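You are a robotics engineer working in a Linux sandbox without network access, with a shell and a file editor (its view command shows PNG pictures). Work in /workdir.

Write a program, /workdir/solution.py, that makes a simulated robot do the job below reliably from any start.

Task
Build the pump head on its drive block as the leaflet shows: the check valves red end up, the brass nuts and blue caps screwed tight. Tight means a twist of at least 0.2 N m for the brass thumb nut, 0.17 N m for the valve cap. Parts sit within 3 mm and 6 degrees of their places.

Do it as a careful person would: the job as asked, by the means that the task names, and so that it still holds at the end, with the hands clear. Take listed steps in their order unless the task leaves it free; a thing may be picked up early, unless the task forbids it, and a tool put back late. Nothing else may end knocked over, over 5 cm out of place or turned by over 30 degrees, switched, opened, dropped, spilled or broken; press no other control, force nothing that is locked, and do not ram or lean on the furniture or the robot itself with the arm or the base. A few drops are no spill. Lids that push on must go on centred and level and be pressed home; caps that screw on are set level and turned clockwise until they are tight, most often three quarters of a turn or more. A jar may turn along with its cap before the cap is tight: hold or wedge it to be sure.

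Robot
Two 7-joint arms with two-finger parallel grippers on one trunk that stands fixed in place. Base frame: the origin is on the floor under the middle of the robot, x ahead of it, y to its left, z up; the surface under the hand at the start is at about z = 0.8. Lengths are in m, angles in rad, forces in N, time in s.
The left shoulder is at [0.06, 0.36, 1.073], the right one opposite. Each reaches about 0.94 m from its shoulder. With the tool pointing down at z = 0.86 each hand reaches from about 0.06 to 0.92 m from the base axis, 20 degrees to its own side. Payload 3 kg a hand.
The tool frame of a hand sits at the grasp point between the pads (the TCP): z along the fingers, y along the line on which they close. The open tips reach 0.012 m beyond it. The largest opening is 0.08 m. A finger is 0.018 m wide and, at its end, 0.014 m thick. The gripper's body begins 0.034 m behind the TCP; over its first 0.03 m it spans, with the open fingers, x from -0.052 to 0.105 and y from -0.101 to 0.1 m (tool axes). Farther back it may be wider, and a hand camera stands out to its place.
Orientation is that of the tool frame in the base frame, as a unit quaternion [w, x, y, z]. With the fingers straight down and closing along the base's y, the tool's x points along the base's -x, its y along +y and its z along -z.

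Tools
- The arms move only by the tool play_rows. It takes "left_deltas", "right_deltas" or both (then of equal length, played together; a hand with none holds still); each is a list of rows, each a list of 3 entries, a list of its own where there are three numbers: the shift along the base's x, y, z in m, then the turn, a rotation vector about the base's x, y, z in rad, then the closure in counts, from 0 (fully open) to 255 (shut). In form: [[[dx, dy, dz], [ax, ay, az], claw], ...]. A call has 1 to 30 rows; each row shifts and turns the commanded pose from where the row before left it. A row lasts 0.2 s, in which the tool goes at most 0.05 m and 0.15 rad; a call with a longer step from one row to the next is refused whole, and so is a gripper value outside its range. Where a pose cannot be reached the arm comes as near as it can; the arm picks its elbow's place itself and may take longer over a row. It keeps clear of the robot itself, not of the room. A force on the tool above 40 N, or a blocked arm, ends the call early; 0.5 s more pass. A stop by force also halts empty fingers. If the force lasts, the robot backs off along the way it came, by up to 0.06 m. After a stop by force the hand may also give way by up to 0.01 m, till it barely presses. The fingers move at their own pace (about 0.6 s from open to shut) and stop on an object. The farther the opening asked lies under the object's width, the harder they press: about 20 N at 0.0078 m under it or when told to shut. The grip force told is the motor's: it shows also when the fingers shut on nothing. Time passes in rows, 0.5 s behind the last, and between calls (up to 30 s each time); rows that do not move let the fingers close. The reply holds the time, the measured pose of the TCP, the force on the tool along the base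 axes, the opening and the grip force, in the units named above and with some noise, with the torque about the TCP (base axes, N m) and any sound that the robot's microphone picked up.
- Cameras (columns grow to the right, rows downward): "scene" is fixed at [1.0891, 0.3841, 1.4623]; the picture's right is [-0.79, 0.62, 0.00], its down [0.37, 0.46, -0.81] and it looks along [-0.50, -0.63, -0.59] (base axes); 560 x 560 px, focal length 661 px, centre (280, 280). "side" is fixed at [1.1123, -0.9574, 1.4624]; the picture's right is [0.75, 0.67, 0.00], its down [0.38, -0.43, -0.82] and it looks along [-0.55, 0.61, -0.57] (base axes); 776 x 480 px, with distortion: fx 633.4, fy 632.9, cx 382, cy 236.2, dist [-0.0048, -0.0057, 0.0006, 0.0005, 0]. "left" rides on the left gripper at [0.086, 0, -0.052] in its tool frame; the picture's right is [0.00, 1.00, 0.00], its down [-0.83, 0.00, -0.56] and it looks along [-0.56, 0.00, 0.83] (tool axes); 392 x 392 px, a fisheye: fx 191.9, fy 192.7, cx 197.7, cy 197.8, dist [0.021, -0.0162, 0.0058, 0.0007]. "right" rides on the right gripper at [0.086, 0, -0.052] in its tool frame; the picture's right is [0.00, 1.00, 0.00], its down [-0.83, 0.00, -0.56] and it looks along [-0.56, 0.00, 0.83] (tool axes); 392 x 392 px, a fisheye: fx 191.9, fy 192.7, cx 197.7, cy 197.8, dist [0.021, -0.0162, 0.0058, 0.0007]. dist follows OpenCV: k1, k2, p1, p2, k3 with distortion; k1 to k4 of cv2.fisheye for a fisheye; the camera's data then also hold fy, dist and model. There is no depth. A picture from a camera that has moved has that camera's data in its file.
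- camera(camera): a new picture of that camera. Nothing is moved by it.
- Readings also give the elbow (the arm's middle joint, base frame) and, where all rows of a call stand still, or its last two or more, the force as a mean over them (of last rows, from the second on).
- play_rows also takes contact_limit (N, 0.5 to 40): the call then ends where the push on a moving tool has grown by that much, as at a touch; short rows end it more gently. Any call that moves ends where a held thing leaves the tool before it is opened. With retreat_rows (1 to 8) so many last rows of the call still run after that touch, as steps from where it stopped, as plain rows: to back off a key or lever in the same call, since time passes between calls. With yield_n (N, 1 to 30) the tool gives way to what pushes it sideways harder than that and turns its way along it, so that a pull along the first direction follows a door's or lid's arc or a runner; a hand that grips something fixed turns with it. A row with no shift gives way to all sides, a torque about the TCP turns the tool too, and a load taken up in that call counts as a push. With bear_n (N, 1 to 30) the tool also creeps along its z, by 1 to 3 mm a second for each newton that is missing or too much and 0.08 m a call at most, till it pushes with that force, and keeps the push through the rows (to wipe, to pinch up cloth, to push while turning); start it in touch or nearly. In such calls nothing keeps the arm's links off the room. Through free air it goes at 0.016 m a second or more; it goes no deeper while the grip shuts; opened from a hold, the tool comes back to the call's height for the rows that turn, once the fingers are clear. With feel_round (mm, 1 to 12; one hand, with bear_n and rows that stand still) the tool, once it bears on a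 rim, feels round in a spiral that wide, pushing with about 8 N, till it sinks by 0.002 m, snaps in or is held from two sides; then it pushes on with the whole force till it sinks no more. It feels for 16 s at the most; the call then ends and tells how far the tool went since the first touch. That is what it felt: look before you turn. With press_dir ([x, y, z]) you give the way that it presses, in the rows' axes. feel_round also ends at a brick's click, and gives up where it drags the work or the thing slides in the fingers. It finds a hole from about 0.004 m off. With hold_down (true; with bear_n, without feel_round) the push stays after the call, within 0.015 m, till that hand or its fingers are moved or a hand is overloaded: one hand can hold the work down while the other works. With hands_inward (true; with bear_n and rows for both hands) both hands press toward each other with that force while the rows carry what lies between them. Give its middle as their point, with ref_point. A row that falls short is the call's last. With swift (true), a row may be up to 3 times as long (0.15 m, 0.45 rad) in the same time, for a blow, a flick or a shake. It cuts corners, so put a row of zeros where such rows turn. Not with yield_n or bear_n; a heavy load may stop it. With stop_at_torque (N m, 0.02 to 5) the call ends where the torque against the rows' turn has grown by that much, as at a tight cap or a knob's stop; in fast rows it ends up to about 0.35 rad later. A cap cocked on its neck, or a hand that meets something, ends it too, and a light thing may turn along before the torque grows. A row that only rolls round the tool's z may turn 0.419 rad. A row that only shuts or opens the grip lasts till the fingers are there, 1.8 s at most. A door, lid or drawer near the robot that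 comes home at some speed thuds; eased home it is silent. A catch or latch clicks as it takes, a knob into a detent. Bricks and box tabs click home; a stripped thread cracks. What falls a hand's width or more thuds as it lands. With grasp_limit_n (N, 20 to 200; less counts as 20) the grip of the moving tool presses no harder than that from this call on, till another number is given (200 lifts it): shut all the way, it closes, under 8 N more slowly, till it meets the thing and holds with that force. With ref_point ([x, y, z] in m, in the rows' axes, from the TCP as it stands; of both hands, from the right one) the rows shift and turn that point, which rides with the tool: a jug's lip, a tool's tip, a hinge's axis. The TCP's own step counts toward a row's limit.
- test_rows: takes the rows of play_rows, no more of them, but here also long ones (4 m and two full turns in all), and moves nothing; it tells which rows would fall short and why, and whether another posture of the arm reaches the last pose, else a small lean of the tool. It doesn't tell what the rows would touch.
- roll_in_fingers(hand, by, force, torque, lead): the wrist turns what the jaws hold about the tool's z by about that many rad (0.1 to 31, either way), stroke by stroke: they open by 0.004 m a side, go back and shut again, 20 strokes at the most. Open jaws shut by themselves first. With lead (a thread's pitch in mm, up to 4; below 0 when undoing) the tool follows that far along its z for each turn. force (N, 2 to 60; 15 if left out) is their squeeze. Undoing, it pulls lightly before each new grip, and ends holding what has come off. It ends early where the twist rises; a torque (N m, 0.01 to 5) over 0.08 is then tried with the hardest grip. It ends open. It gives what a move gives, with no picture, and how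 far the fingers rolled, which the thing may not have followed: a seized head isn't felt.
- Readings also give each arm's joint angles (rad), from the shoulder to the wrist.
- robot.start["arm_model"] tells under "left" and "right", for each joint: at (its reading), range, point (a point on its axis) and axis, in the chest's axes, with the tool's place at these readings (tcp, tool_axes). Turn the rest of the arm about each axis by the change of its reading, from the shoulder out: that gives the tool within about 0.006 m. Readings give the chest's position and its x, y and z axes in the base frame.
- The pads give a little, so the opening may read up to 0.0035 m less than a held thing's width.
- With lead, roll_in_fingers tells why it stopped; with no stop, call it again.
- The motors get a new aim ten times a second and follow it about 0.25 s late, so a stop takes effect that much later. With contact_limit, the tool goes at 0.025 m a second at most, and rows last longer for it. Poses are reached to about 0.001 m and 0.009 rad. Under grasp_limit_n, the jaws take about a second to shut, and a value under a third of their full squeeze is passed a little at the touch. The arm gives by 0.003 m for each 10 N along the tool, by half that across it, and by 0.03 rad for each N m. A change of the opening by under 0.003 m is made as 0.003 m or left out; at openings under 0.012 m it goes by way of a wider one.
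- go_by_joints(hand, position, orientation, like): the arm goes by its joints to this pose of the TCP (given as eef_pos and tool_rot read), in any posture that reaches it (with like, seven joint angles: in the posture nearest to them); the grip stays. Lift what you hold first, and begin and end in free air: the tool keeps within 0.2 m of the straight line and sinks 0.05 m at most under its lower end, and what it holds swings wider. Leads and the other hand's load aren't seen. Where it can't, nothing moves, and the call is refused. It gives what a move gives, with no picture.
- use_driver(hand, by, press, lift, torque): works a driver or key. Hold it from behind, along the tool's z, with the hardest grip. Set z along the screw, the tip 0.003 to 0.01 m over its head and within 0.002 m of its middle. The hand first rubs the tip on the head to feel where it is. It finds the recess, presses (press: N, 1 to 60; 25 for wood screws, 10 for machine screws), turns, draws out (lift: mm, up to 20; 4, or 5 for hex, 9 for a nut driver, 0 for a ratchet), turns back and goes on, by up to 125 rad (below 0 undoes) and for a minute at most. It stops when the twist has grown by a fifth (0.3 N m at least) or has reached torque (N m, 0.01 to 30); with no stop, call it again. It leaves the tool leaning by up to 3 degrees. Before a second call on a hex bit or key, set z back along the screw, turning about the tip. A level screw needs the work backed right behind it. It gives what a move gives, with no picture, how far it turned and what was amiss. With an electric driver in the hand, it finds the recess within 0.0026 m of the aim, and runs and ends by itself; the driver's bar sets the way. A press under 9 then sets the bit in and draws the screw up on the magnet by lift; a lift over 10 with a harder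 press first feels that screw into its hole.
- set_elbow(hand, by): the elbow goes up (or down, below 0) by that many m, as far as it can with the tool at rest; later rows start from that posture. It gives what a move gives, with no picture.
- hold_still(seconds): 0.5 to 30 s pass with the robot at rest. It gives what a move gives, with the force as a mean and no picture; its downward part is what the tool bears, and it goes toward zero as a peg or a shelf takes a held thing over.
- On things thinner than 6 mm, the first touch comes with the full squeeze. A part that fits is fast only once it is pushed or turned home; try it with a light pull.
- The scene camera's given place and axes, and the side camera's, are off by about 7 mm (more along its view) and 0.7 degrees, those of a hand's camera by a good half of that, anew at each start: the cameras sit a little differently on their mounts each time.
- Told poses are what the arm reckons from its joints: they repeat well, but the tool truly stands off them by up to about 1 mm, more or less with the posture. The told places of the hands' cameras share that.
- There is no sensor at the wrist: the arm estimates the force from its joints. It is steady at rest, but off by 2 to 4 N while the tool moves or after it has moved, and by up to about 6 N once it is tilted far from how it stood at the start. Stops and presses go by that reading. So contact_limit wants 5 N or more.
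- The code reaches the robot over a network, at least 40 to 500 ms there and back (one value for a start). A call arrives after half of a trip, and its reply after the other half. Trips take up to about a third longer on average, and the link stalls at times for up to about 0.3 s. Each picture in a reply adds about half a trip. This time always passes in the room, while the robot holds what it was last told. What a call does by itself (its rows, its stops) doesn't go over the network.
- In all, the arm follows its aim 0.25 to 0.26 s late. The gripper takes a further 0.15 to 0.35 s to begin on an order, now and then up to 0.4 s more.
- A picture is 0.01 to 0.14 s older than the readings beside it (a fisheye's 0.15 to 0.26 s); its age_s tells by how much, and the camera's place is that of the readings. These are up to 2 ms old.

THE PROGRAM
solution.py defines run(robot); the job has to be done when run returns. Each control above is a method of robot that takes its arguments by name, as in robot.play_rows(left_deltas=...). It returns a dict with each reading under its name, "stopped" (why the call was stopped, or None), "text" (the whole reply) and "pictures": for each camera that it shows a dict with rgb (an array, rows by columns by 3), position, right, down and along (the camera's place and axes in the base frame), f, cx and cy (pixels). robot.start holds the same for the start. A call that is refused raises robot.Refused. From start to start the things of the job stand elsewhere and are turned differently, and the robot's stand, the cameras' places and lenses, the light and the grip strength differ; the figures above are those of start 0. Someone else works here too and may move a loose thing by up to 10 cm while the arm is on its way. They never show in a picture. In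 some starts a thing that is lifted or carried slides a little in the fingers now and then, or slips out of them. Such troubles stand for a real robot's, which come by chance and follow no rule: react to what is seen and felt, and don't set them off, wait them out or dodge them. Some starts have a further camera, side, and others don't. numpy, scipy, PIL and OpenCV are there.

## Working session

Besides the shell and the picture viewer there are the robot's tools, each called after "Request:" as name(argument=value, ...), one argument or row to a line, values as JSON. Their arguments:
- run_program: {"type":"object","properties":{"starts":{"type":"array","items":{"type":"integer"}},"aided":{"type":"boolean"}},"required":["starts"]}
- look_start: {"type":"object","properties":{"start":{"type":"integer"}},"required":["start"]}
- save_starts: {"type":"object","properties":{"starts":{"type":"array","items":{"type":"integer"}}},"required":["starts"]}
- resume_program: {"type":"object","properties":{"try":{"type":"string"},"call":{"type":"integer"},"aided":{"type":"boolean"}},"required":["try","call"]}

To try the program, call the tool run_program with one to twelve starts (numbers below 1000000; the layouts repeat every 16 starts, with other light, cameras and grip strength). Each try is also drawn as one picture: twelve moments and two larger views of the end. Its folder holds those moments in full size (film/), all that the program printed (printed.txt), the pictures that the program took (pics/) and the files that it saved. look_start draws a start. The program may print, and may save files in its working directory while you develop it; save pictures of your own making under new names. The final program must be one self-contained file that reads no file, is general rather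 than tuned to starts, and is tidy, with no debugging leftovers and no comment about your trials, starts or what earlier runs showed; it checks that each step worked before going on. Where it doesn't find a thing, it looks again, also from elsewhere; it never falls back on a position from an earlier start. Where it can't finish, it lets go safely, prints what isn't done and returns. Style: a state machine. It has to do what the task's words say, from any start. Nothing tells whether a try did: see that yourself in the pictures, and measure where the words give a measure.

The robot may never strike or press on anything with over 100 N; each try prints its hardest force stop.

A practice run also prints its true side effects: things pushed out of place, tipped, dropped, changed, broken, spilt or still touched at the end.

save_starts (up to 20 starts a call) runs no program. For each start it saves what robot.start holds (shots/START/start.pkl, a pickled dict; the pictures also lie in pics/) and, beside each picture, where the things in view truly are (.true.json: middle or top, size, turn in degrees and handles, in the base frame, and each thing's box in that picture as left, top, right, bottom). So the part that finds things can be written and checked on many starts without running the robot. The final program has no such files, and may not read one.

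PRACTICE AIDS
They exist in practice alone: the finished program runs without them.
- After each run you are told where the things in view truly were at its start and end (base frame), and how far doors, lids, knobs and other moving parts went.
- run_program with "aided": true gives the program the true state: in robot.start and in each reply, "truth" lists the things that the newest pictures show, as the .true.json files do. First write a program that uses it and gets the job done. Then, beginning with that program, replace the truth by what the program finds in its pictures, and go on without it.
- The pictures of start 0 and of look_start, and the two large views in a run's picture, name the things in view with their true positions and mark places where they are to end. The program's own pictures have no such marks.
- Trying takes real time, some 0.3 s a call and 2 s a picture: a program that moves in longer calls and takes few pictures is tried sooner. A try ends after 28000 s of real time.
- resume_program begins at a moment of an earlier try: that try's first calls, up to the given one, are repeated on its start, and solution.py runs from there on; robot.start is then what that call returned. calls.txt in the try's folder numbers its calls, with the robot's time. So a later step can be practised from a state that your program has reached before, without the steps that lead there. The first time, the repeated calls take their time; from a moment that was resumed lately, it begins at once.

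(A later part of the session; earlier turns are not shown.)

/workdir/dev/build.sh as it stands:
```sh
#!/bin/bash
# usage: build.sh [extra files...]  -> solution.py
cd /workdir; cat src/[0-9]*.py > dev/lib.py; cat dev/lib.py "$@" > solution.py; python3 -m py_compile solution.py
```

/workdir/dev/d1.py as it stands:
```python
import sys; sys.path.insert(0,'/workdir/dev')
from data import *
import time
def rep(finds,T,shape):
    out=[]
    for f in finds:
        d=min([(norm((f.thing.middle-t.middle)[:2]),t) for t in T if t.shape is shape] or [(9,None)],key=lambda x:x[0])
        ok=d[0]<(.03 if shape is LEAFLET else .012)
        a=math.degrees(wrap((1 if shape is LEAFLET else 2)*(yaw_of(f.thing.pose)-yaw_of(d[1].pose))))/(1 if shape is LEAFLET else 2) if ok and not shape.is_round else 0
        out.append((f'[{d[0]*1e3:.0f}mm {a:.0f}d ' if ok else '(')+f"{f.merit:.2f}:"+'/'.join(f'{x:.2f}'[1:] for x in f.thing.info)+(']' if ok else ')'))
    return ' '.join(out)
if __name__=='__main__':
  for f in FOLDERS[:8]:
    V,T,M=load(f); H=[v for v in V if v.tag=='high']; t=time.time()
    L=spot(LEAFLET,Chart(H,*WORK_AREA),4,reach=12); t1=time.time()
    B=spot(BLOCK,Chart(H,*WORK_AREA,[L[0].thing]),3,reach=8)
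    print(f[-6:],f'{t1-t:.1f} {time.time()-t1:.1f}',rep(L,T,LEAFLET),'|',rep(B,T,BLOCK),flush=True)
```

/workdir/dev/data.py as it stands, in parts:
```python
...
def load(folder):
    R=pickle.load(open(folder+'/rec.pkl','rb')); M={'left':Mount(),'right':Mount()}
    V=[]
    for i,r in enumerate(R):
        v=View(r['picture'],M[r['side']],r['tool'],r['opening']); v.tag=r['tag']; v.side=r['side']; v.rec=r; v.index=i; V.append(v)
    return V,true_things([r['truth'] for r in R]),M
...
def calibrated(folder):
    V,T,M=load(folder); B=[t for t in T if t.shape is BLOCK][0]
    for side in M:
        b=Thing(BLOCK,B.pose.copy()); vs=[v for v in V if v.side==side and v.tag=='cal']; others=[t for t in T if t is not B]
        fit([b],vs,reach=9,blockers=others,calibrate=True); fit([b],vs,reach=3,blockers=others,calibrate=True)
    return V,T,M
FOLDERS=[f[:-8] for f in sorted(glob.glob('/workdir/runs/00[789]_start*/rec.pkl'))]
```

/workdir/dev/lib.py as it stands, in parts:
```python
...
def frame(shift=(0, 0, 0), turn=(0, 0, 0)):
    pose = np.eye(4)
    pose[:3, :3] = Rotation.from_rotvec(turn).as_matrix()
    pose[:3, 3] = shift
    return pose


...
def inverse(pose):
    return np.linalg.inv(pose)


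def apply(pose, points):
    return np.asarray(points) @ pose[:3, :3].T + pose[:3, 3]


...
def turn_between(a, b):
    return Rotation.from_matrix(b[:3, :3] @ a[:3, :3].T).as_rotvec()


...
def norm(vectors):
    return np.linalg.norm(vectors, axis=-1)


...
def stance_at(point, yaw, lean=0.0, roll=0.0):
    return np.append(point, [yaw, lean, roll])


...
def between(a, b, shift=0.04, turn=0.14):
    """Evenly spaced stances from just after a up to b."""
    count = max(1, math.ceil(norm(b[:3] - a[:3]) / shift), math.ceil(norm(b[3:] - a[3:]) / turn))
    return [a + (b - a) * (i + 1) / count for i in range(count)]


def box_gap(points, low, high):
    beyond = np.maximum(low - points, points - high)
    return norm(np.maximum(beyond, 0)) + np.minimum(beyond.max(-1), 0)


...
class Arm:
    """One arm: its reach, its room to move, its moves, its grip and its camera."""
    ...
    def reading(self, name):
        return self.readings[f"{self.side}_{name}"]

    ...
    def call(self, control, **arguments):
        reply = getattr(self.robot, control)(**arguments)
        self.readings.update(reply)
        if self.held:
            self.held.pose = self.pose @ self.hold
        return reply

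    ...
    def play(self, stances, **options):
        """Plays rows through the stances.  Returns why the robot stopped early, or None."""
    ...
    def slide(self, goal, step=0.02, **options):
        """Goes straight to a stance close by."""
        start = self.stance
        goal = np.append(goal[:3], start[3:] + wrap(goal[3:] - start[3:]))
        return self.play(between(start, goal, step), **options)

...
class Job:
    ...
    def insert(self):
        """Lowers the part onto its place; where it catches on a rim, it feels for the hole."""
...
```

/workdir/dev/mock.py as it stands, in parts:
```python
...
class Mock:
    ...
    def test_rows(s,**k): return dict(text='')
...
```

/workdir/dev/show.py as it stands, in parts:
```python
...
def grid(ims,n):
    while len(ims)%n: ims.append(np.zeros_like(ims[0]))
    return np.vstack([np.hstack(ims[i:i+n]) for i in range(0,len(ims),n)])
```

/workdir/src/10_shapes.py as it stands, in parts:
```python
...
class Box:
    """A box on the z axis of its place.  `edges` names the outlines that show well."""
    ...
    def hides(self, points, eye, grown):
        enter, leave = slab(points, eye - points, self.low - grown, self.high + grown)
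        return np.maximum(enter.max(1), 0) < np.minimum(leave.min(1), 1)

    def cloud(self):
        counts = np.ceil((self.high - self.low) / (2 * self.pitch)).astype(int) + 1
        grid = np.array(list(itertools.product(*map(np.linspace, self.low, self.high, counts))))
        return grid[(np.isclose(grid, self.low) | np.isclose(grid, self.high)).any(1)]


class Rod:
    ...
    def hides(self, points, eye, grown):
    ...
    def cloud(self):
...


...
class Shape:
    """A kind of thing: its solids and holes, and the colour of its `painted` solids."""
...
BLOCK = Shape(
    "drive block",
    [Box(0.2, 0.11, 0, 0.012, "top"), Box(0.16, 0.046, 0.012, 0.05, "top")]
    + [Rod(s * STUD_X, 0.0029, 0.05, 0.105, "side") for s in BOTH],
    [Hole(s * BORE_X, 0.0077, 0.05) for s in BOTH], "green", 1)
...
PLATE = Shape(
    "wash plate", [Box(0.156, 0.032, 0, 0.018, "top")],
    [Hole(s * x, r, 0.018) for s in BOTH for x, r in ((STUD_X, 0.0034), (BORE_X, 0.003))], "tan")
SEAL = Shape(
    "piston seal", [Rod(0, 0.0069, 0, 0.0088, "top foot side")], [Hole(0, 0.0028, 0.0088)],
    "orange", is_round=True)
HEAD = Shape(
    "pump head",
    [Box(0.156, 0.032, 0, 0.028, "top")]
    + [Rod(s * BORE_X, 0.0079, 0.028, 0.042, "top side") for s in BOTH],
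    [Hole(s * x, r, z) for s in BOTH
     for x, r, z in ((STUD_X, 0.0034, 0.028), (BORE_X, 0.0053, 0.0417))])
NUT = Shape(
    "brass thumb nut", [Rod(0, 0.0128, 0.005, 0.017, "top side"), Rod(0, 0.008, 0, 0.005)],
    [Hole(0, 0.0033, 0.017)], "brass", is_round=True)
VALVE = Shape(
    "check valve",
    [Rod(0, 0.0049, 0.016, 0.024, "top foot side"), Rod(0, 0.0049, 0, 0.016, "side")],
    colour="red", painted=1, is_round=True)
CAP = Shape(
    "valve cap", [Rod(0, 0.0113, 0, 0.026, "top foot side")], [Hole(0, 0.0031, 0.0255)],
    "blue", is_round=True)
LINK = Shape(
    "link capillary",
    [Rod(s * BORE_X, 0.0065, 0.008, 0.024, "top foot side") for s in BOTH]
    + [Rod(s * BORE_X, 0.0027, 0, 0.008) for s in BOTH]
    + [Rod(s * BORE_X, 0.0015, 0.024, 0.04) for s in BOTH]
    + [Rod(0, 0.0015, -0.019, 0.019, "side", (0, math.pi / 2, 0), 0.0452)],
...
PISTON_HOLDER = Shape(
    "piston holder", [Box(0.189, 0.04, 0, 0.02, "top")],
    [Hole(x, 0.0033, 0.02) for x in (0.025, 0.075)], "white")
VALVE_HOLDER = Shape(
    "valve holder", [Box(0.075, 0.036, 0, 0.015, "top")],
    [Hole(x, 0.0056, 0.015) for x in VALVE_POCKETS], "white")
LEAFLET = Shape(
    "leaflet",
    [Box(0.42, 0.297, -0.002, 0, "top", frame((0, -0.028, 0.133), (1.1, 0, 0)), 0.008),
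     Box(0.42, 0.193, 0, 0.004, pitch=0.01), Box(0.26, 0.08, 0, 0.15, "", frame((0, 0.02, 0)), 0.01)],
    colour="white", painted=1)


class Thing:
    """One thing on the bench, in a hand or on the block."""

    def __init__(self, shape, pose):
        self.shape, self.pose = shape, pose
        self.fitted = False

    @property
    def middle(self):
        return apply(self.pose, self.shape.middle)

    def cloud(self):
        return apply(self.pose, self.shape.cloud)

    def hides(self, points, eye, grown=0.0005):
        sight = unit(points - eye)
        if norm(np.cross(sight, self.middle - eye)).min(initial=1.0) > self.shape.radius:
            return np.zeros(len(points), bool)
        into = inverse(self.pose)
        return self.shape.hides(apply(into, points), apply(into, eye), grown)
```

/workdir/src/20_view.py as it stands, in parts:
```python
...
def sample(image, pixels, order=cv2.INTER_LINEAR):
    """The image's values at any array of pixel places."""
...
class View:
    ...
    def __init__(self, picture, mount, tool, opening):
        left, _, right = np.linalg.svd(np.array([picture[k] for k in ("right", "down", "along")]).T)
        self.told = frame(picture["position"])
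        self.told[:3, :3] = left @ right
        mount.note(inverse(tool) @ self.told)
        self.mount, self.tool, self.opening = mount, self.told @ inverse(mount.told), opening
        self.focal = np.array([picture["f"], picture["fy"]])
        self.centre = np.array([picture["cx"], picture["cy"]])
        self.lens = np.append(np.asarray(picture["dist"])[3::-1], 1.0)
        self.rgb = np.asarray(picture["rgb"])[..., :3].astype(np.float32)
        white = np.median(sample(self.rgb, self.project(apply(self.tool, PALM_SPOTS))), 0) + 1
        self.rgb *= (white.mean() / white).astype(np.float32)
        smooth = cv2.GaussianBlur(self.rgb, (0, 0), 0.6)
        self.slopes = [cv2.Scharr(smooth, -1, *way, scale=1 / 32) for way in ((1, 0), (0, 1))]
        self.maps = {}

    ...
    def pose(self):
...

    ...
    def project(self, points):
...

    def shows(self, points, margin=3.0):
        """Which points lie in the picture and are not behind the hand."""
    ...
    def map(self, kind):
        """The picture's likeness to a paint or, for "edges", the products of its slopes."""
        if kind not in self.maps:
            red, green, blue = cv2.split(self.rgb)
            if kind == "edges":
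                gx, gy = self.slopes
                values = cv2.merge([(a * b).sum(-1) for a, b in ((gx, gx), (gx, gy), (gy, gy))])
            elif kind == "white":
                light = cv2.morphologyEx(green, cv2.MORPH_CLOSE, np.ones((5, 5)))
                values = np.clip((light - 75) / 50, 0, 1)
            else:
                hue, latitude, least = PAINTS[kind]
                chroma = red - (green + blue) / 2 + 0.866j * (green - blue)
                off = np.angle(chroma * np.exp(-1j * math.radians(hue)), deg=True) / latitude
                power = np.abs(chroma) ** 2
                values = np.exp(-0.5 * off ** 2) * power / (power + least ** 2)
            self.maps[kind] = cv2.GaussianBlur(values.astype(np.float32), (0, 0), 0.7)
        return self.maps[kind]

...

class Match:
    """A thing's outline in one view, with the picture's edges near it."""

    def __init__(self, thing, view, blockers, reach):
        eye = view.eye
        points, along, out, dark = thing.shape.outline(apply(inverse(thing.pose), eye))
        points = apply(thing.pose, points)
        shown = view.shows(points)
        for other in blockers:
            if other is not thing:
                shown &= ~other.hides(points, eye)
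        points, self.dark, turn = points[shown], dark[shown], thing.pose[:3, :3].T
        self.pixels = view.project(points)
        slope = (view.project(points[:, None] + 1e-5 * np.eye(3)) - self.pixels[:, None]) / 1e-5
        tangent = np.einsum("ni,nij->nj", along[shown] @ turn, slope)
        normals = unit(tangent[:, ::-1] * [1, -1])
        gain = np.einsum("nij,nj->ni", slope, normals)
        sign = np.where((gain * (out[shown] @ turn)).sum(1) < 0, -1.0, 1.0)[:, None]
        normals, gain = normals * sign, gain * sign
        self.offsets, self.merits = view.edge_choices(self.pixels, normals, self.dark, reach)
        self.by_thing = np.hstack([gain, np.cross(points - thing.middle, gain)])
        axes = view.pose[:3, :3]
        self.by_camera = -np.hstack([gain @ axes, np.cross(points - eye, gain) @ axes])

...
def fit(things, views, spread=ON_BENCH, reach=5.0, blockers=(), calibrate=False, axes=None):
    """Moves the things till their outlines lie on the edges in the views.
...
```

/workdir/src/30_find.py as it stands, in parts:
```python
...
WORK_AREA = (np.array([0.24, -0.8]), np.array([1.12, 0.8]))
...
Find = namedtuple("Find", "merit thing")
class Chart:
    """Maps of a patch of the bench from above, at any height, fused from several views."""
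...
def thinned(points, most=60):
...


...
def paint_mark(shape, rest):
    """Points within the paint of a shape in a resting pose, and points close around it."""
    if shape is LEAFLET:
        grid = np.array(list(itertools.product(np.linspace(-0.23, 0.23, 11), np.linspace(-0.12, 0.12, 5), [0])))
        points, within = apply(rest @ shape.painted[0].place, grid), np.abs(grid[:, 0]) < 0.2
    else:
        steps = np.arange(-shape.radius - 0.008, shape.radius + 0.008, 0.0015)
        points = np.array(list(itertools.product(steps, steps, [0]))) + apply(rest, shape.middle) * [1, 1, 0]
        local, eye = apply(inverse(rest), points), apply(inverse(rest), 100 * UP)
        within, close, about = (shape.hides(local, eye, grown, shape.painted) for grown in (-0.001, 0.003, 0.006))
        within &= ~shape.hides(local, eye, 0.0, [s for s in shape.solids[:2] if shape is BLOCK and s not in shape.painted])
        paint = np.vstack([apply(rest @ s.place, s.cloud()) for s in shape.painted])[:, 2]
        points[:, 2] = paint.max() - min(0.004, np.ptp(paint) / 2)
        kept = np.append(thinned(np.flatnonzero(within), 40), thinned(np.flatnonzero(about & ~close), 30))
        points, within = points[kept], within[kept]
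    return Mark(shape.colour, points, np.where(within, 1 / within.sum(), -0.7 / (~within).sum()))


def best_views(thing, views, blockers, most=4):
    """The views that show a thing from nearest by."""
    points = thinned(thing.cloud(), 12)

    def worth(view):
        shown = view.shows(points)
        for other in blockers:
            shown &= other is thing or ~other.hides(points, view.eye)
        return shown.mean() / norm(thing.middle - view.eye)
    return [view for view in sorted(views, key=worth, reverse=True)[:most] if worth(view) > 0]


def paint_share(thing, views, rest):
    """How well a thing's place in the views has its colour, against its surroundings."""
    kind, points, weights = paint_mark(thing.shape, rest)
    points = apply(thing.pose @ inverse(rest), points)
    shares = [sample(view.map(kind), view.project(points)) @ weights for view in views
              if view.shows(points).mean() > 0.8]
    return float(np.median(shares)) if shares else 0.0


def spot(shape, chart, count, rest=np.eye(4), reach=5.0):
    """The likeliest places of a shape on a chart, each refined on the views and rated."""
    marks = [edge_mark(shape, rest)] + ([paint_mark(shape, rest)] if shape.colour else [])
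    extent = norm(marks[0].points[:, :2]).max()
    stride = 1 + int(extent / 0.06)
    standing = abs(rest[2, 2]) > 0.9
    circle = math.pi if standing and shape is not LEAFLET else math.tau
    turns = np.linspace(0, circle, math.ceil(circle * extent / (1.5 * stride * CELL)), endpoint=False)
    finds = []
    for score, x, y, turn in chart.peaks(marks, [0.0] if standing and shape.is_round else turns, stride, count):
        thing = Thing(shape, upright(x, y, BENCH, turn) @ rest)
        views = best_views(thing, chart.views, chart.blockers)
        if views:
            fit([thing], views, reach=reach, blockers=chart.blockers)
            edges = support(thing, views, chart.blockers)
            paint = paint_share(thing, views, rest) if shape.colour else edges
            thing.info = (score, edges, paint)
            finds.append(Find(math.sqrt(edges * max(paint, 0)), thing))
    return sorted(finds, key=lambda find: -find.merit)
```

```bash
cd /workdir && export OMP_NUM_THREADS=1 && python3 - <<'E'
s=open('src/10_shapes.py').read()
a=s.index('LEAFLET = Shape('); b=s.index('class Thing')
s=s[:a]+'''LEAFLET = Shape(
    "leaflet",
    [Box(0.42, 0.298, -0.002, 0, "top", frame((0, -0.0215, 0.1345), (math.pi / 3, 0, 0)), 0.008),
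     Box(0.42, 0.19, 0, 0.003, "top", pitch=0.01),
     Box(0.26, 0.08, 0, 0.15, "", frame((0, 0.04, 0)), 0.01)],
    colour="white", painted=1)


'''+s[b:]
open('src/10_shapes.py','w').write(s)
s=open('src/20_view.py').read()
s=s.replace('''        self.rgb *= (white.mean() / white).astype(np.float32)
''','''        self.brightness = white.mean()
        self.rgb *= (self.brightness / white).astype(np.float32)
''').replace("np.clip((light - 75) / 50, 0, 1)","np.clip((light / self.brightness - 0.45) / 0.25, 0, 1)")
open('src/20_view.py','w').write(s)
s=open('src/30_find.py').read()
s=s.replace('''        grid = np.array(list(itertools.product(np.linspace(-0.23, 0.23, 11), np.linspace(-0.12, 0.12, 5), [0])))
        points, within = apply(rest @ shape.painted[0].place, grid), np.abs(grid[:, 0]) < 0.2
''','''        grid = np.array(list(itertools.product(np.linspace(-0.23, 0.23, 11), (-0.13, -0.1, -0.06, 0, 0.08), [0])))
        ahead = np.linspace((-0.19, -0.115, 0), (0.19, -0.115, 0), 9)
        points = np.vstack([apply(shape.painted[0].place, grid), ahead])
        within = (np.abs(points[:, 0]) < 0.2) & (points[:, 2] > 0)
''')
a=s.index('def paint_share'); b=s.index('def spot')
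s=s[:a]+'''def paint_share(thing, mark, views, blockers):
    """How well a thing's place in the views has its colour, against its surroundings."""
    points = apply(thing.pose, mark.points)
    total, weights = np.zeros(len(points)), np.full(len(points), 0.3)
    for view in views:
        weight = in_sight(points, view, blockers, thing) / norm(points - view.eye) ** 2
        total += weight * sample(view.map(mark.kind), view.project(points))
        weights += weight
    return float(total / weights @ mark.weights)


'''+s[b:]
s=s.replace('''    def worth(view):
        shown = view.shows(points)
        for other in blockers:
            shown &= other is thing or ~other.hides(points, view.eye)
        return shown.mean() / norm(thing.middle - view.eye)
    return [view for view in sorted(views, key=worth, reverse=True)[:most] if worth(view) > 0]
''','''    worth = {view: in_sight(points, view, blockers, thing).mean() / norm(thing.middle - view.eye) for view in views}
    return [view for view in sorted(views, key=worth.get, reverse=True)[:most] if worth[view] > 0]
''').replace("points = thinned(thing.cloud(), 12)\n\n","points = thinned(thing.cloud(), 20)\n")
s=s.replace("paint = paint_share(thing, views, rest) if shape.colour else edges","paint = paint_share(Thing(shape, thing.pose @ inverse(rest)), marks[1], views, chart.blockers) if shape.colour else edges")
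s=s.replace("views = best_views(thing, chart.views, chart.blockers)","views = best_views(thing, chart.views, chart.blockers, 8 if shape is LEAFLET else 4)")
open('src/30_find.py','w').write(s)
s=open('src/20_view.py').read()
s=s.replace('''        shown = view.shows(points)
        for other in blockers:
            if other is not thing:
                shown &= ~other.hides(points, eye)
''','''        shown = in_sight(points, view, blockers, thing)
''').replace('''class Match:''','''def in_sight(points, view, blockers, owner):
    """Which points of a thing show in a view, with no other thing before them."""
    shown = view.shows(points)
    for other in blockers:
        if other is not owner:
            shown &= ~other.hides(points, view.eye)
    return shown


class Match:''')
open('src/20_view.py','w').write(s)
E
dev/build.sh; timeout 550 python3 dev/d1.py
```

```text
start6 1.1 1.0 [1mm 0d 0.51:.61/.70/.37] (0.34:.62/.21/.55) (0.21:.80/.11/.39) (0.19:.84/.09/.37) | [1mm 0d 0.52:.11/.64/.42] (0.32:.64/.40/.26) (0.06:.37/.24/.01)
start0 0.9 1.0 [1mm 1d 0.64:.02/.75/.54] (0.49:.86/.53/.46) (0.39:.84/.39/.40) (0.30:.84/.28/.33) | [2mm 0d 0.58:.25/.72/.47] (0.33:.69/.37/.29) (0.15:.37/.21/.11)
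start1 1.0 1.0 [1mm -0d 0.68:.21/.70/.65] (0.50:.03/.44/.56) (0.38:.93/.32/.45) (0.35:.92/.31/.40) | [3mm -0d 0.57:.08/.69/.47] (0.20:.32/.18/.22) (0.15:.30/.18/.12)
start2 0.9 1.0 [2mm 1d 0.60:.03/.68/.53] (0.45:.72/.52/.40) (0.44:.97/.39/.49) (0.25:.74/.16/.39) | [3mm 0d 0.58:.21/.66/.51] (0.18:.35/.14/.23) (0.17:.41/.19/.16)
start3 1.1 1.1 (0.55:.84/.53/.57) [8mm -0d 0.51:.11/.41/.62] (0.42:.92/.36/.50) (0.34:.90/.24/.48) | [8mm 1d 0.30:.85/.28/.33] (0.17:.38/.14/.21) (0.12:.31/.25/.05)
start5 1.0 1.0 [2mm -0d 0.66:.18/.75/.58] (0.46:.92/.46/.45) (0.30:.73/.23/.39) (0.20:.70/.12/.32) | [4mm -0d 0.47:.00/.57/.39] (0.20:.34/.23/.17) (0.12:.30/.19/.08)
start7 1.0 1.1 [5mm -1d 0.61:.17/.60/.63] (0.40:.00/.34/.46) (0.33:.97/.37/.29) (0.30:.81/.27/.33) | [3mm -0d 0.45:.10/.51/.40] (0.18:.35/.15/.22) (0.12:.32/.22/.07)
start9 1.0 1.0 [2mm 0d 0.72:.34/.73/.70] (0.45:.02/.39/.53) (0.39:.03/.35/.44) (0.38:.01/.30/.47) | [4mm -0d 0.57:.22/.63/.50] (0.21:.31/.24/.19) (0.19:.34/.20/.19)
```

```bash
cd /workdir && export OMP_NUM_THREADS=1 && python3 - <<'E'
s=open('src/30_find.py').read()
s=s.replace("finds.append(Find(math.sqrt(edges * max(paint, 0)), thing))","finds.append(Find((edges * max(paint, 0) * score / len(marks)) ** (1 / 3), thing))")
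open('src/30_find.py','w').write(s)
E
dev/build.sh; cat > /tmp/dbg.py <<'E'
import sys; sys.path.insert(0,'/workdir/dev')
from d1 import *
for f in FOLDERS[:8]:
    V,T,M=load(f); H=[v for v in V if v.tag=='high']; t=time.time(); C=Chart(H,*WORK_AREA)
    B=spot(BLOCK,C,3,reach=8); r=rep(B,T,BLOCK)
    for reach in (8,4): fit([B[0].thing],H,reach=reach,calibrate=True)
    e=[m.error[:3]*1e3 for m in M.values()]
    L=spot(LEAFLET,Chart(H,*WORK_AREA),5,reach=10)
    print(f[-6:],r,'|',rep(L,T,LEAFLET),flush=True)
    print('      ',*[x.round(0) for x in e],*[(m.error[:3]*1e3).round(0) for m in calibrated(f)[2].values()])
E
timeout 550 python3 /tmp/dbg.py
```

```text
start6 [1mm 0d 0.53:.11/.64/.42] (0.32:.64/.40/.26) (0.09:.37/.24/.01) | [0mm 0d 0.44:.62/.75/.37] (0.33:.60/.22/.53) (0.32:.61/.22/.52) (0.26:.80/.11/.38) (0.25:.85/.09/.37)
       [-3. -1. -1.] [ 6. -3.  7.] [-3. -1.  1.] [ 4.  0. 10.]
start0 [2mm 0d 0.60:.25/.72/.47] (0.33:.69/.37/.29) (0.16:.37/.21/.11) | [1mm 0d 0.60:.01/.78/.53] (0.49:.87/.55/.48) (0.42:.84/.41/.43) (0.34:.82/.30/.32) (0.30:.82/.26/.26)
       [ 2. -3. -6.] [ 2.  3. -0.] [-0. -0. -6.] [-0.  3. -1.]
start1 [3mm -0d 0.56:.08/.69/.47] (0.21:.41/.37/.12) (0.16:.35/.21/.12) | [2mm -0d 0.68:.19/.79/.68] (0.51:.01/.48/.55) (0.41:.96/.31/.46) (0.40:.99/.32/.41) (0.39:.91/.31/.43)
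       [2. 8. 5.] [ 1. -1. -1.] [3. 6. 6.] [-2. -2.  2.]
start2 [3mm 0d 0.59:.21/.66/.51] (0.19:.39/.31/.11) (0.18:.41/.19/.15) | [2mm 0d 0.59:.03/.75/.53] (0.48:.97/.43/.52) (0.47:.91/.49/.46) (0.39:.72/.48/.35) (0.27:.72/.15/.37)
       [ 1. -8.  4.] [ 3.  1. -2.] [-1.  4.  5.] [ 2.  2. -6.]
start3 [8mm 1d 0.34:.85/.28/.33] (0.18:.38/.14/.21) (0.13:.31/.25/.05) | [1mm 0d 0.65:.15/.76/.62] (0.47:.94/.42/.51) (0.42:.79/.34/.53) (0.39:.78/.50/.30) (0.25:.71/.13/.33)
       [ 4. -7.  3.] [ 1. 11.  2.] [ 3. -4.  1.] [-0. 10. -1.]
start5 [4mm -0d 0.48:.00/.57/.39] (0.22:.44/.36/.13) (0.19:.35/.34/.12) | [1mm -0d 0.64:.18/.79/.57] (0.49:.04/.47/.48) (0.32:.73/.24/.37) (0.30:.73/.21/.35) (0.28:.72/.20/.29)
       [ 3. -6. -5.] [ 4. -4. -3.] [ 3. -2. -0.] [ 2. -3.  0.]
start7 [3mm -0d 0.48:.10/.51/.40] (0.18:.35/.15/.22) (0.16:.33/.23/.11) | [1mm -0d 0.65:.18/.76/.63] (0.48:.05/.42/.51) (0.35:.90/.39/.25) (0.35:.79/.37/.29) (0.31:.76/.28/.28)
       [-2.  3. -5.] [-0.  2.  0.] [-0.  4. -4.] [-3.  1. -1.]
start9 [4mm -0d 0.58:.22/.63/.50] (0.21:.42/.35/.13) (0.19:.34/.20/.19) | [2mm 1d 0.71:.33/.78/.70] (0.47:.02/.39/.51) (0.44:.01/.35/.50) (0.42:.02/.34/.44) (0.30:.73/.18/.40)
       [  1.  -4. -12.] [ 4. -0. -2.] [  1.  -2. -15.] [ 2.  2. -5.]
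```

```bash
cd /workdir && export OMP_NUM_THREADS=1 && python3 - <<'E'
s=open('src/30_find.py').read()
s=s.replace("(edges * max(paint, 0) * score / len(marks)) ** (1 / 3)","(edges ** 2 * max(paint, 0) * score / len(marks)) ** 0.25")
open('src/30_find.py','w').write(s)
E
dev/build.sh; cat > dev/d2.py <<'E'
import sys; sys.path.insert(0,'/workdir/dev')
from d1 import *
for f in FOLDERS[int(sys.argv[1]):int(sys.argv[2])]:
    V,T,M=calibrated(f); H=[v for v in V if v.tag in sys.argv[3]]; t=time.time()
    known=[t for t in T if t.shape in (BLOCK,LEAFLET)]; C=Chart(H,*WORK_AREA,known); print(f)
    for shape,n in ((PISTON_HOLDER,1),(VALVE_HOLDER,1),(PLATE,1),(HEAD,1),(CAP,2),(NUT,2),(LINK,1),(SEAL,2),(VALVE,2)):
        t=time.time(); F=spot(shape,C,n+5,reach=4)
        F=[x for x in F if not any(box_gap(apply(inverse(k.pose),x.thing.middle)*[1,1,0],k.shape.low,k.shape.high)<0.004 for k in known if k.shape is not VALVE_HOLDER or shape is not VALVE)]
        known+=[x.thing for x in F[:n]]
        print('  ',shape.name[-8:],f'{time.time()-t:.1f}',rep(F[:n+1],T,shape),flush=True)
E
(timeout 550 python3 dev/d2.py 0 3 high,low > /tmp/a.txt &  timeout 550 python3 dev/d2.py 3 6 high,low > /tmp/b.txt; wait); cat /tmp/a.txt /tmp/b.txt
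```

```text
/workdir/runs/007_start6
   n holder 1.5 [1mm 0d 0.67:.36/.64/.75] (0.50:.15/.43/.59)
   e holder 2.4 [0mm 0d 0.81:.67/.81/.77] (0.48:.13/.35/.74)
   sh plate 1.0 [1mm 0d 0.73:.25/.80/.69] (0.29:.42/.56/.11)
   ump head 1.4 [1mm 0d 0.67:.59/.70/.70] (0.38:.32/.40/.40)
   alve cap 1.6 [0mm 0d 0.70:.30/.75/.67] [1mm 0d 0.68:.27/.69/.71] (0.13:.27/.22/.04)
   humb nut 0.8 [1mm 0d 0.77:.48/.81/.72] [2mm 0d 0.74:.47/.77/.69]
   apillary 3.1 [1mm 0d 0.69:.25/.76/.65] (0.31:.51/.34/.33)
   ton seal 1.0 [0mm 0d 0.69:.25/.67/.78] [0mm 0d 0.65:.23/.62/.77] (0.08:.23/.16/.01)
   ck valve 1.0 [1mm 0d 0.63:.32/.54/.84] [0mm 0d 0.61:.19/.53/.82]
/workdir/runs/008_start0
   n holder 1.5 [2mm 0d 0.76:.42/.78/.76] (0.49:.22/.36/.74)
   e holder 2.3 [1mm 0d 0.83:.71/.83/.80] (0.49:.26/.34/.78)
   sh plate 1.1 [1mm -0d 0.73:.23/.85/.65] (0.23:.44/.60/.04)
   ump head 1.4 [1mm -0d 0.69:.61/.72/.72] (0.42:.31/.47/.47)
   alve cap 1.6 [1mm 0d 0.72:.29/.77/.69] [1mm 0d 0.70:.34/.68/.76] (0.22:.45/.42/.06)
   humb nut 0.7 [1mm 0d 0.72:.42/.80/.58] [2mm 0d 0.66:.30/.80/.44]
   apillary 3.0 [1mm 0d 0.68:.28/.71/.67]
   ton seal 1.0 [2mm 0d 0.70:.28/.73/.69] [1mm 0d 0.70:.23/.73/.72] (0.13:.26/.25/.03)
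   ck valve 1.0 [1mm 0d 0.68:.31/.63/.84] [1mm 0d 0.68:.43/.59/.84] (0.01:.49/.48/.00)
/workdir/runs/008_start1
   n holder 1.5 [1mm -1d 0.81:.53/.80/.87] (0.46:.18/.34/.64)
   e holder 2.3 [1mm -0d 0.79:.62/.79/.79] (0.46:.11/.34/.69)
   sh plate 1.0 [1mm 0d 0.74:.33/.81/.70] (0.22:.46/.40/.07)
   ump head 1.4 [1mm 0d 0.71:.65/.73/.73] (0.39:.34/.40/.40)
   alve cap 1.6 [1mm 0d 0.68:.23/.72/.68] [0mm 0d 0.65:.24/.65/.69] (0.00:.50/.39/0.00)
   humb nut 0.8 [1mm 0d 0.74:.48/.75/.73] [1mm 0d 0.74:.50/.78/.64]
   apillary 3.1 [0mm -0d 0.64:.15/.67/.65] (0.29:.50/.29/.35)
   ton seal 0.9 [1mm 0d 0.64:.25/.59/.76] [1mm 0d 0.61:.17/.56/.73] (0.11:.31/.24/.02)
   ck valve 1.0 [1mm 0d 0.69:.34/.63/.86] [1mm 0d 0.60:.20/.52/.81]
/workdir/runs/008_start2
   n holder 1.5 [1mm 0d 0.81:.60/.79/.88] (0.51:.24/.41/.65)
   e holder 2.3 [1mm 0d 0.82:.69/.82/.80] (0.53:.25/.42/.74)
   sh plate 1.0 [1mm -0d 0.70:.19/.84/.58] (0.25:.48/.39/.11)
   ump head 1.4 [1mm 0d 0.70:.68/.70/.70] (0.38:.32/.40/.40)
   alve cap 1.7 [0mm 0d 0.73:.43/.73/.76] [1mm 0d 0.70:.26/.76/.66] (0.09:.48/.44/.00)
   humb nut 0.8 [1mm 0d 0.78:.59/.78/.76] [1mm 0d 0.68:.35/.80/.51]
   apillary 3.1 [1mm 0d 0.68:.21/.71/.70]
   ton seal 0.9 [1mm 0d 0.67:.19/.68/.75] [1mm 0d 0.67:.14/.68/.74] (0.10:.23/.25/.01)
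   ck valve 1.0 [1mm 0d 0.66:.32/.59/.84] [1mm 0d 0.66:.33/.58/.85] (0.00:.57/.45/0.00)
/workdir/runs/008_start3
   n holder 1.5 [1mm 0d 0.75:.45/.79/.70] (0.41:.85/.35/.54)
   e holder 2.3 [1mm 0d 0.81:.65/.81/.80] (0.50:.22/.36/.77)
   sh plate 1.1 [1mm 0d 0.73:.22/.82/.67] (0.35:.55/.61/.15)
   ump head 1.4 [1mm -0d 0.67:.60/.69/.69] (0.37:.32/.40/.40)
   alve cap 1.5 [0mm 0d 0.73:.32/.77/.72] [1mm 0d 0.70:.31/.72/.71] (0.00:.50/.39/0.00)
   humb nut 0.7 [0mm 0d 0.78:.54/.80/.73] [1mm 0d 0.75:.52/.78/.71]
   apillary 2.9 [1mm -0d 0.65:.17/.69/.64]
   ton seal 0.9 [1mm 0d 0.66:.26/.64/.76] [1mm 0d 0.66:.26/.65/.72] (0.12:.32/.21/.03)
   ck valve 1.0 [1mm 0d 0.64:.31/.56/.81] [0mm 0d 0.62:.22/.54/.83]
/workdir/runs/008_start5
   n holder 1.5 [1mm 0d 0.81:.58/.82/.81] (0.50:.22/.39/.66)
   e holder 2.2 [0mm 0d 0.87:.76/.85/.90] (0.51:.45/.36/.74)
   sh plate 1.1 [1mm -0d 0.74:.33/.84/.62] (0.28:.41/.53/.11)
   ump head 1.4 [1mm 0d 0.71:.62/.74/.74] (0.40:.35/.41/.41)
   alve cap 1.6 [1mm 0d 0.74:.41/.75/.76] [1mm 0d 0.72:.30/.75/.72] (0.00:.51/.44/0.00)
   humb nut 0.8 [0mm 0d 0.78:.48/.83/.72] [1mm 0d 0.73:.45/.83/.57]
   apillary 3.2 [1mm 0d 0.67:.23/.71/.65]
   ton seal 1.0 [1mm 0d 0.70:.29/.71/.73] [1mm 0d 0.68:.20/.69/.77] (0.11:.23/.25/.02)
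   ck valve 1.0 [1mm 0d 0.66:.34/.59/.83] [1mm 0d 0.66:.29/.60/.83] (0.00:.48/.31/0.00)
```

```bash
cd /workdir && export OMP_NUM_THREADS=1 && (timeout 550 python3 dev/d2.py 0 4 high,cal > /tmp/a.txt &  timeout 550 python3 dev/d2.py 4 8 high,cal > /tmp/b.txt; wait); cat /tmp/a.txt /tmp/b.txt | python3 -c "
import sys,re,collections
T=collections.defaultdict(list);F=collections.defaultdict(list)
for l in sys.stdin:
    if l.startswith('/'): continue
    k=l[3:11]; T[k]+=[(float(m[1]),int(m[0])) for m in re.findall(r'\[(\d+)mm \S+ ([\d.]+):',l)]; F[k]+=[float(m) for m in re.findall(r'\(([\d.]+):',l)]
for k in T: print(k,len(T[k]),'true',sorted(T[k])[:5],'maxerr',max(e for _,e in T[k]),'false',sorted(F[k])[-3:])
"
```

```text
n holder 8 true [(0.6, 1), (0.66, 2), (0.7, 1), (0.74, 2), (0.75, 1)] maxerr 2 false [0.49, 0.49, 0.52]
e holder 8 true [(0.74, 1), (0.76, 1), (0.78, 0), (0.78, 0), (0.79, 0)] maxerr 2 false [0.51, 0.51, 0.53]
sh plate 8 true [(0.6, 2), (0.61, 0), (0.62, 2), (0.63, 2), (0.65, 1)] maxerr 2 false [0.25, 0.3, 0.37]
ump head 8 true [(0.58, 1), (0.59, 3), (0.6, 0), (0.6, 1), (0.6, 2)] maxerr 3 false [0.36, 0.37, 0.37]
alve cap 16 true [(0.54, 1), (0.58, 1), (0.6, 2), (0.62, 1), (0.62, 1)] maxerr 2 false [0.05, 0.22, 0.24]
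humb nut 16 true [(0.64, 2), (0.65, 2), (0.66, 1), (0.66, 2), (0.67, 1)] maxerr 2 false [0.16, 0.2]
apillary 8 true [(0.59, 0), (0.59, 1), (0.6, 1), (0.6, 2), (0.61, 1)] maxerr 2 false [0.29, 0.3, 0.41]
ton seal 16 true [(0.47, 0), (0.47, 2), (0.51, 2), (0.52, 2), (0.52, 3)] maxerr 3 false [0.12, 0.12, 0.12]
ck valve 16 true [(0.49, 1), (0.53, 1), (0.54, 1), (0.57, 1), (0.57, 2)] maxerr 2 false [0.0, 0.03, 0.04]
```

```bash
cd /workdir && cat > dev/e_sem.py <<'E'

def run(robot):
    readings = dict(robot.start); a = Arm(robot, 'left', readings)
    extra = lambda r: [l[:150] for l in r['text'].splitlines() if not l.startswith(('left_', 'right_', 'chest', 'time_s'))]
    a.slide(stance_at((0.6, 0.36, 1.1), math.pi + 0.5), 0.04); g = a.stance
    print(a.reading('joint angles'))
    for tq in (None, 0.2, 0.17, 0.17):
        for by in (2.0, -4.0, 2.0):
            t = readings['time_s']; s = a.stance; s[4:] = 0; s[:3] = g[:3]
            try:
                stop = a.play(between(s, s + [0, 0, 0, by, 0, 0], turn=0.4), **({'stop_at_torque': tq} if tq else {}))
                print(tq, by, round(readings['time_s'] - t, 1), (stop or '')[:40], ((a.pose - a.aim)[:3, 3] * 1e3).round(1), turn_between(a.aim, a.pose).round(3))
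            except robot.Refused as e:
                print('refused', str(e)[:200]); a.aim = a.pose
            g[:3] = a.aim[:3, 3]
    for shift, turn in (([0, 0, -0.001], [0, 0, -0.4]), ([0.0002, 0, 0], [0.004, 0, 0.4]), ([0, 0, 0], [0.02, 0, -0.4])):
        try: a.call('play_rows', left_deltas=[[shift, turn, 0]]); print('ok', shift, turn)
        except robot.Refused as e: print('refused', shift, turn, str(e)[:100])
    a.aim = a.pose
    r = robot.test_rows(left_deltas=[[[0.1, 0, 0], [0, 0, 0], 0]]); print({k: str(v)[:200] for k, v in r.items()})
    r = robot.test_rows(left_deltas=[[[0.1, 0, 0], [0, 0, 0], 0], [[0.3, 0, 0], [0, 0, 0], 0]]); print({k: str(v)[:300] for k, v in r.items()})
    g = a.stance; g[0] = 1.0; print(a.slide(g, 0.04), a.pose[:3, 3], extra(readings))
    a.call('play_rows', left_deltas=[[[-0.04, 0, 0], [0, 0, 0], 0]] * 6); print(a.pose[:3, 3], extra(readings))
E
dev/build.sh dev/e_sem.py
```

```text
(no output)
```

Request:
run_program(
  starts=[0],
  aided=true,
)

```text
start 0: the program ran to its end; ended at 40 s after 20 calls; force stops 0; side effects: none; picture: runs/021_start0/film.png
truly, at the start (base frame, m): pump drive block middle [0.619, -0.279, 0.852], turned 94.0 degrees; wash plate middle [0.785, -0.438, 0.809], turned -46.0 degrees; pump head middle [0.604, -0.436, 0.821], turned 10.0 degrees; piston middle [0.595, -0.059, 0.839], turned 89.0 degrees; piston seal middle [0.702, 0.066, 0.804], turned -74.0 degrees; check valve middle [0.745, -0.029, 0.812], turned -171.0 degrees; piston middle [0.595, -0.014, 0.839], turned 89.0 degrees; piston seal middle [0.447, -0.086, 0.804], turned -173.0 degrees; check valve middle [0.464, 0.067, 0.812], turned -112.0 degrees; link capillary middle [0.48, -0.117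, 0.823], turned -107.0 degrees; brass thumb nut middle [0.68, -0.01, 0.808], turned -44.0 degrees; valve cap middle [0.731, -0.246, 0.813], turned -17.0 degrees; brass thumb nut middle [0.52, -0.225, 0.808], turned -12.0 degrees; valve cap middle [0.803, -0.079, 0.813], turned -148.0 degrees; leaflet middle [0.395, -0.581, 0.933], turned 86.0 degrees; piston holder middle [0.596, 0.016, 0.81], turned 89.0 degrees
truly, at the end (base frame, m): pump drive block middle [0.619, -0.279, 0.852], turned 94.0 degrees; wash plate middle [0.785, -0.438, 0.809], turned -46.0 degrees; pump head middle [0.604, -0.436, 0.821], turned 10.0 degrees; piston middle [0.595, -0.059, 0.839], turned 89.0 degrees; piston seal middle [0.702, 0.066, 0.804], turned -74.0 degrees; check valve middle [0.745, -0.029, 0.812], turned -171.0 degrees; piston middle [0.595, -0.014, 0.839], turned 89.0 degrees; piston seal middle [0.447, -0.086, 0.804], turned -173.0 degrees; check valve middle [0.464, 0.067, 0.812], turned -112.0 degrees; link capillary middle [0.48, -0.117, 0.823], turned -107.0 degrees; brass thumb nut middle [0.68, -0.01, 0.808], turned -44.0 degrees; valve cap middle [0.731, -0.246, 0.813], turned -17.0 degrees; brass thumb nut middle [0.52, -0.225, 0.808], turned -12.0 degrees; valve cap middle [0.803, -0.079, 0.813], turned -148.0 degrees; leaflet middle [0.395, -0.581, 0.933], turned 86.0 degrees; piston holder middle [0.596, 0.016, 0.81], turned 89.0 degrees
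[0.105, -0.045, -0.105, 2.047, -0.002, 1.138, 0.501]
None 2.0 4.2  [ 0.1 -0.1  0.5] [0.003 0.001 0.005]
None -4.0 2.7  [ 0.   0.1 -0.1] [ 0.003  0.    -0.007]
None 2.0 1.7  [-0.1  0.  -0.1] [-0.001 -0.002  0.005]
0.2 2.0 1.7 stopped in row 4 (left hand): the torque [0. 0. 0.] [0. 0. 0.]
0.2 -4.0 4.0  [-0.5  0.   0.1] [-0.004  0.003 -0.005]
0.2 2.0 1.7  [ 0.   0.3 -0.1] [-0.002  0.002  0.006]
0.17 2.0 1.7  [0.  0.1 0.5] [ 0.    -0.003  0.007]
0.17 -4.0 2.7  [ 0.1  0.3 -0.1] [-0.002 -0.001 -0.01 ]
0.17 2.0 2.2  [-0.4  0.3  0.1] [-0.002  0.     0.006]
0.17 2.0 1.7  [-0.5  0.4  0.3] [ 0.    -0.003  0.007]
0.17 -4.0 2.8  [ 0.1  0.1 -0.1] [ 0.003 -0.005 -0.008]
0.17 2.0 2.1  [ 0.2  0.1 -0.5] [0.002 0.002 0.006]
ok [0, 0, -0.001] [0, 0, -0.4]
ok [0.0002, 0, 0] [0.004, 0, 0.4]
ok [0, 0, 0] [0.02, 0, -0.4]
{'stopped': 'None', 'text': 'every row is in reach', 'every row is in reach': '', 'truth': "[{'name': 'pump drive block', 'centre': [0.619, -0.279, 0.852], 'size': [0.2, 0.11, 0.105], 'yaw': 94.0, 'tilt': 0, 'foot_top_z': [0.8, 0.905]}, {'name': 'wash plate', 'centre': [0.785, -0.438, 0.809]", 'pictures': '{}'}
{'stopped': 'None', 'text': 'left hand would fall short: row 2 (row 2: joint 1 at its end (1 is at the shoulder); short by 0.171 m and 0.0 rad; no clear posture reaches the last pose from here)', 'left hand would fall short': 'row 2 (row 2: joint 1 at its end (1 is at the shoulder); short by 0.171 m and 0.0 rad; no clear posture reaches the last pose from here)', 'truth': "[{'name': 'pump drive block', 'centre': [0.619, -0.279, 0.852], 'size': [0.2, 0.11, 0.105], 'yaw': 94.0, 'tilt': 0, 'foot_top_z': [0.8, 0.905]}, {'name': 'wash plate', 'centre': [0.785, -0.438, 0.809], 'size': [0.156, 0.032, 0.018], 'yaw': -46.0, 'tilt': 0, 'foot_top_z': [0.8, 0.818]}, {'name': 'pum",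 'pictures': '{}'}
None [0.829  0.3599 1.0992] ['left hand out of reach, approached as far as the arm can: row 6 (row 6: joint 1 at its end (1 is at the shoulder); short by 0.011 m and 0.0 rad)', "left joints allow a turn about the tool's z of: [2.793, -2.793]"]
[0.5887 0.3592 1.0978] ["left joints allow a turn about the tool's z of: [2.967, -3.491]"]
```

```bash
cd /workdir && head -c 1500 $(ls -d runs/* | tail -1)/printed.txt
```

```text
[0.105, -0.045, -0.105, 2.047, -0.002, 1.138, 0.501]
None 2.0 4.2  [ 0.1 -0.1  0.5] [0.003 0.001 0.005]
None -4.0 2.7  [ 0.   0.1 -0.1] [ 0.003  0.    -0.007]
None 2.0 1.7  [-0.1  0.  -0.1] [-0.001 -0.002  0.005]
0.2 2.0 1.7 stopped in row 4 (left hand): the torque [0. 0. 0.] [0. 0. 0.]
0.2 -4.0 4.0  [-0.5  0.   0.1] [-0.004  0.003 -0.005]
0.2 2.0 1.7  [ 0.   0.3 -0.1] [-0.002  0.002  0.006]
0.17 2.0 1.7  [0.  0.1 0.5] [ 0.    -0.003  0.007]
0.17 -4.0 2.7  [ 0.1  0.3 -0.1] [-0.002 -0.001 -0.01 ]
0.17 2.0 2.2  [-0.4  0.3  0.1] [-0.002  0.     0.006]
0.17 2.0 1.7  [-0.5  0.4  0.3] [ 0.    -0.003  0.007]
0.17 -4.0 2.8  [ 0.1  0.1 -0.1] [ 0.003 -0.005 -0.008]
0.17 2.0 2.1  [ 0.2  0.1 -0.5] [0.002 0.002 0.006]
ok [0, 0, -0.001] [0, 0, -0.4]
ok [0.0002, 0, 0] [0.004, 0, 0.4]
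ok [0, 0, 0] [0.02, 0, -0.4]
{'stopped': 'None', 'text': 'every row is in reach', 'every row is in reach': '', 'truth': "[{'name': 'pump drive block', 'centre': [0.619, -0.279, 0.852], 'size': [0.2, 0.11, 0.105], 'yaw': 94.0, 'tilt': 0, 'foot_top_z': [0.8, 0.905]}, {'name': 'wash plate', 'centre': [0.785, -0.438, 0.809]", 'pictures': '{}'}
{'stopped': 'None', 'text': 'left hand would fall short: row 2 (row 2: joint 1 at its end (1 is at the shoulder); short by 0.171 m and 0.0 rad; no clear posture reaches the last pose from here)', 'left hand would fall short': 'row 2 (row 2: joint 1 at its end (1 is at the shoulder); short by 0.171 m and 0.0 rad; no clear posture reaches the last pose from here)', 'truth': "[{
```

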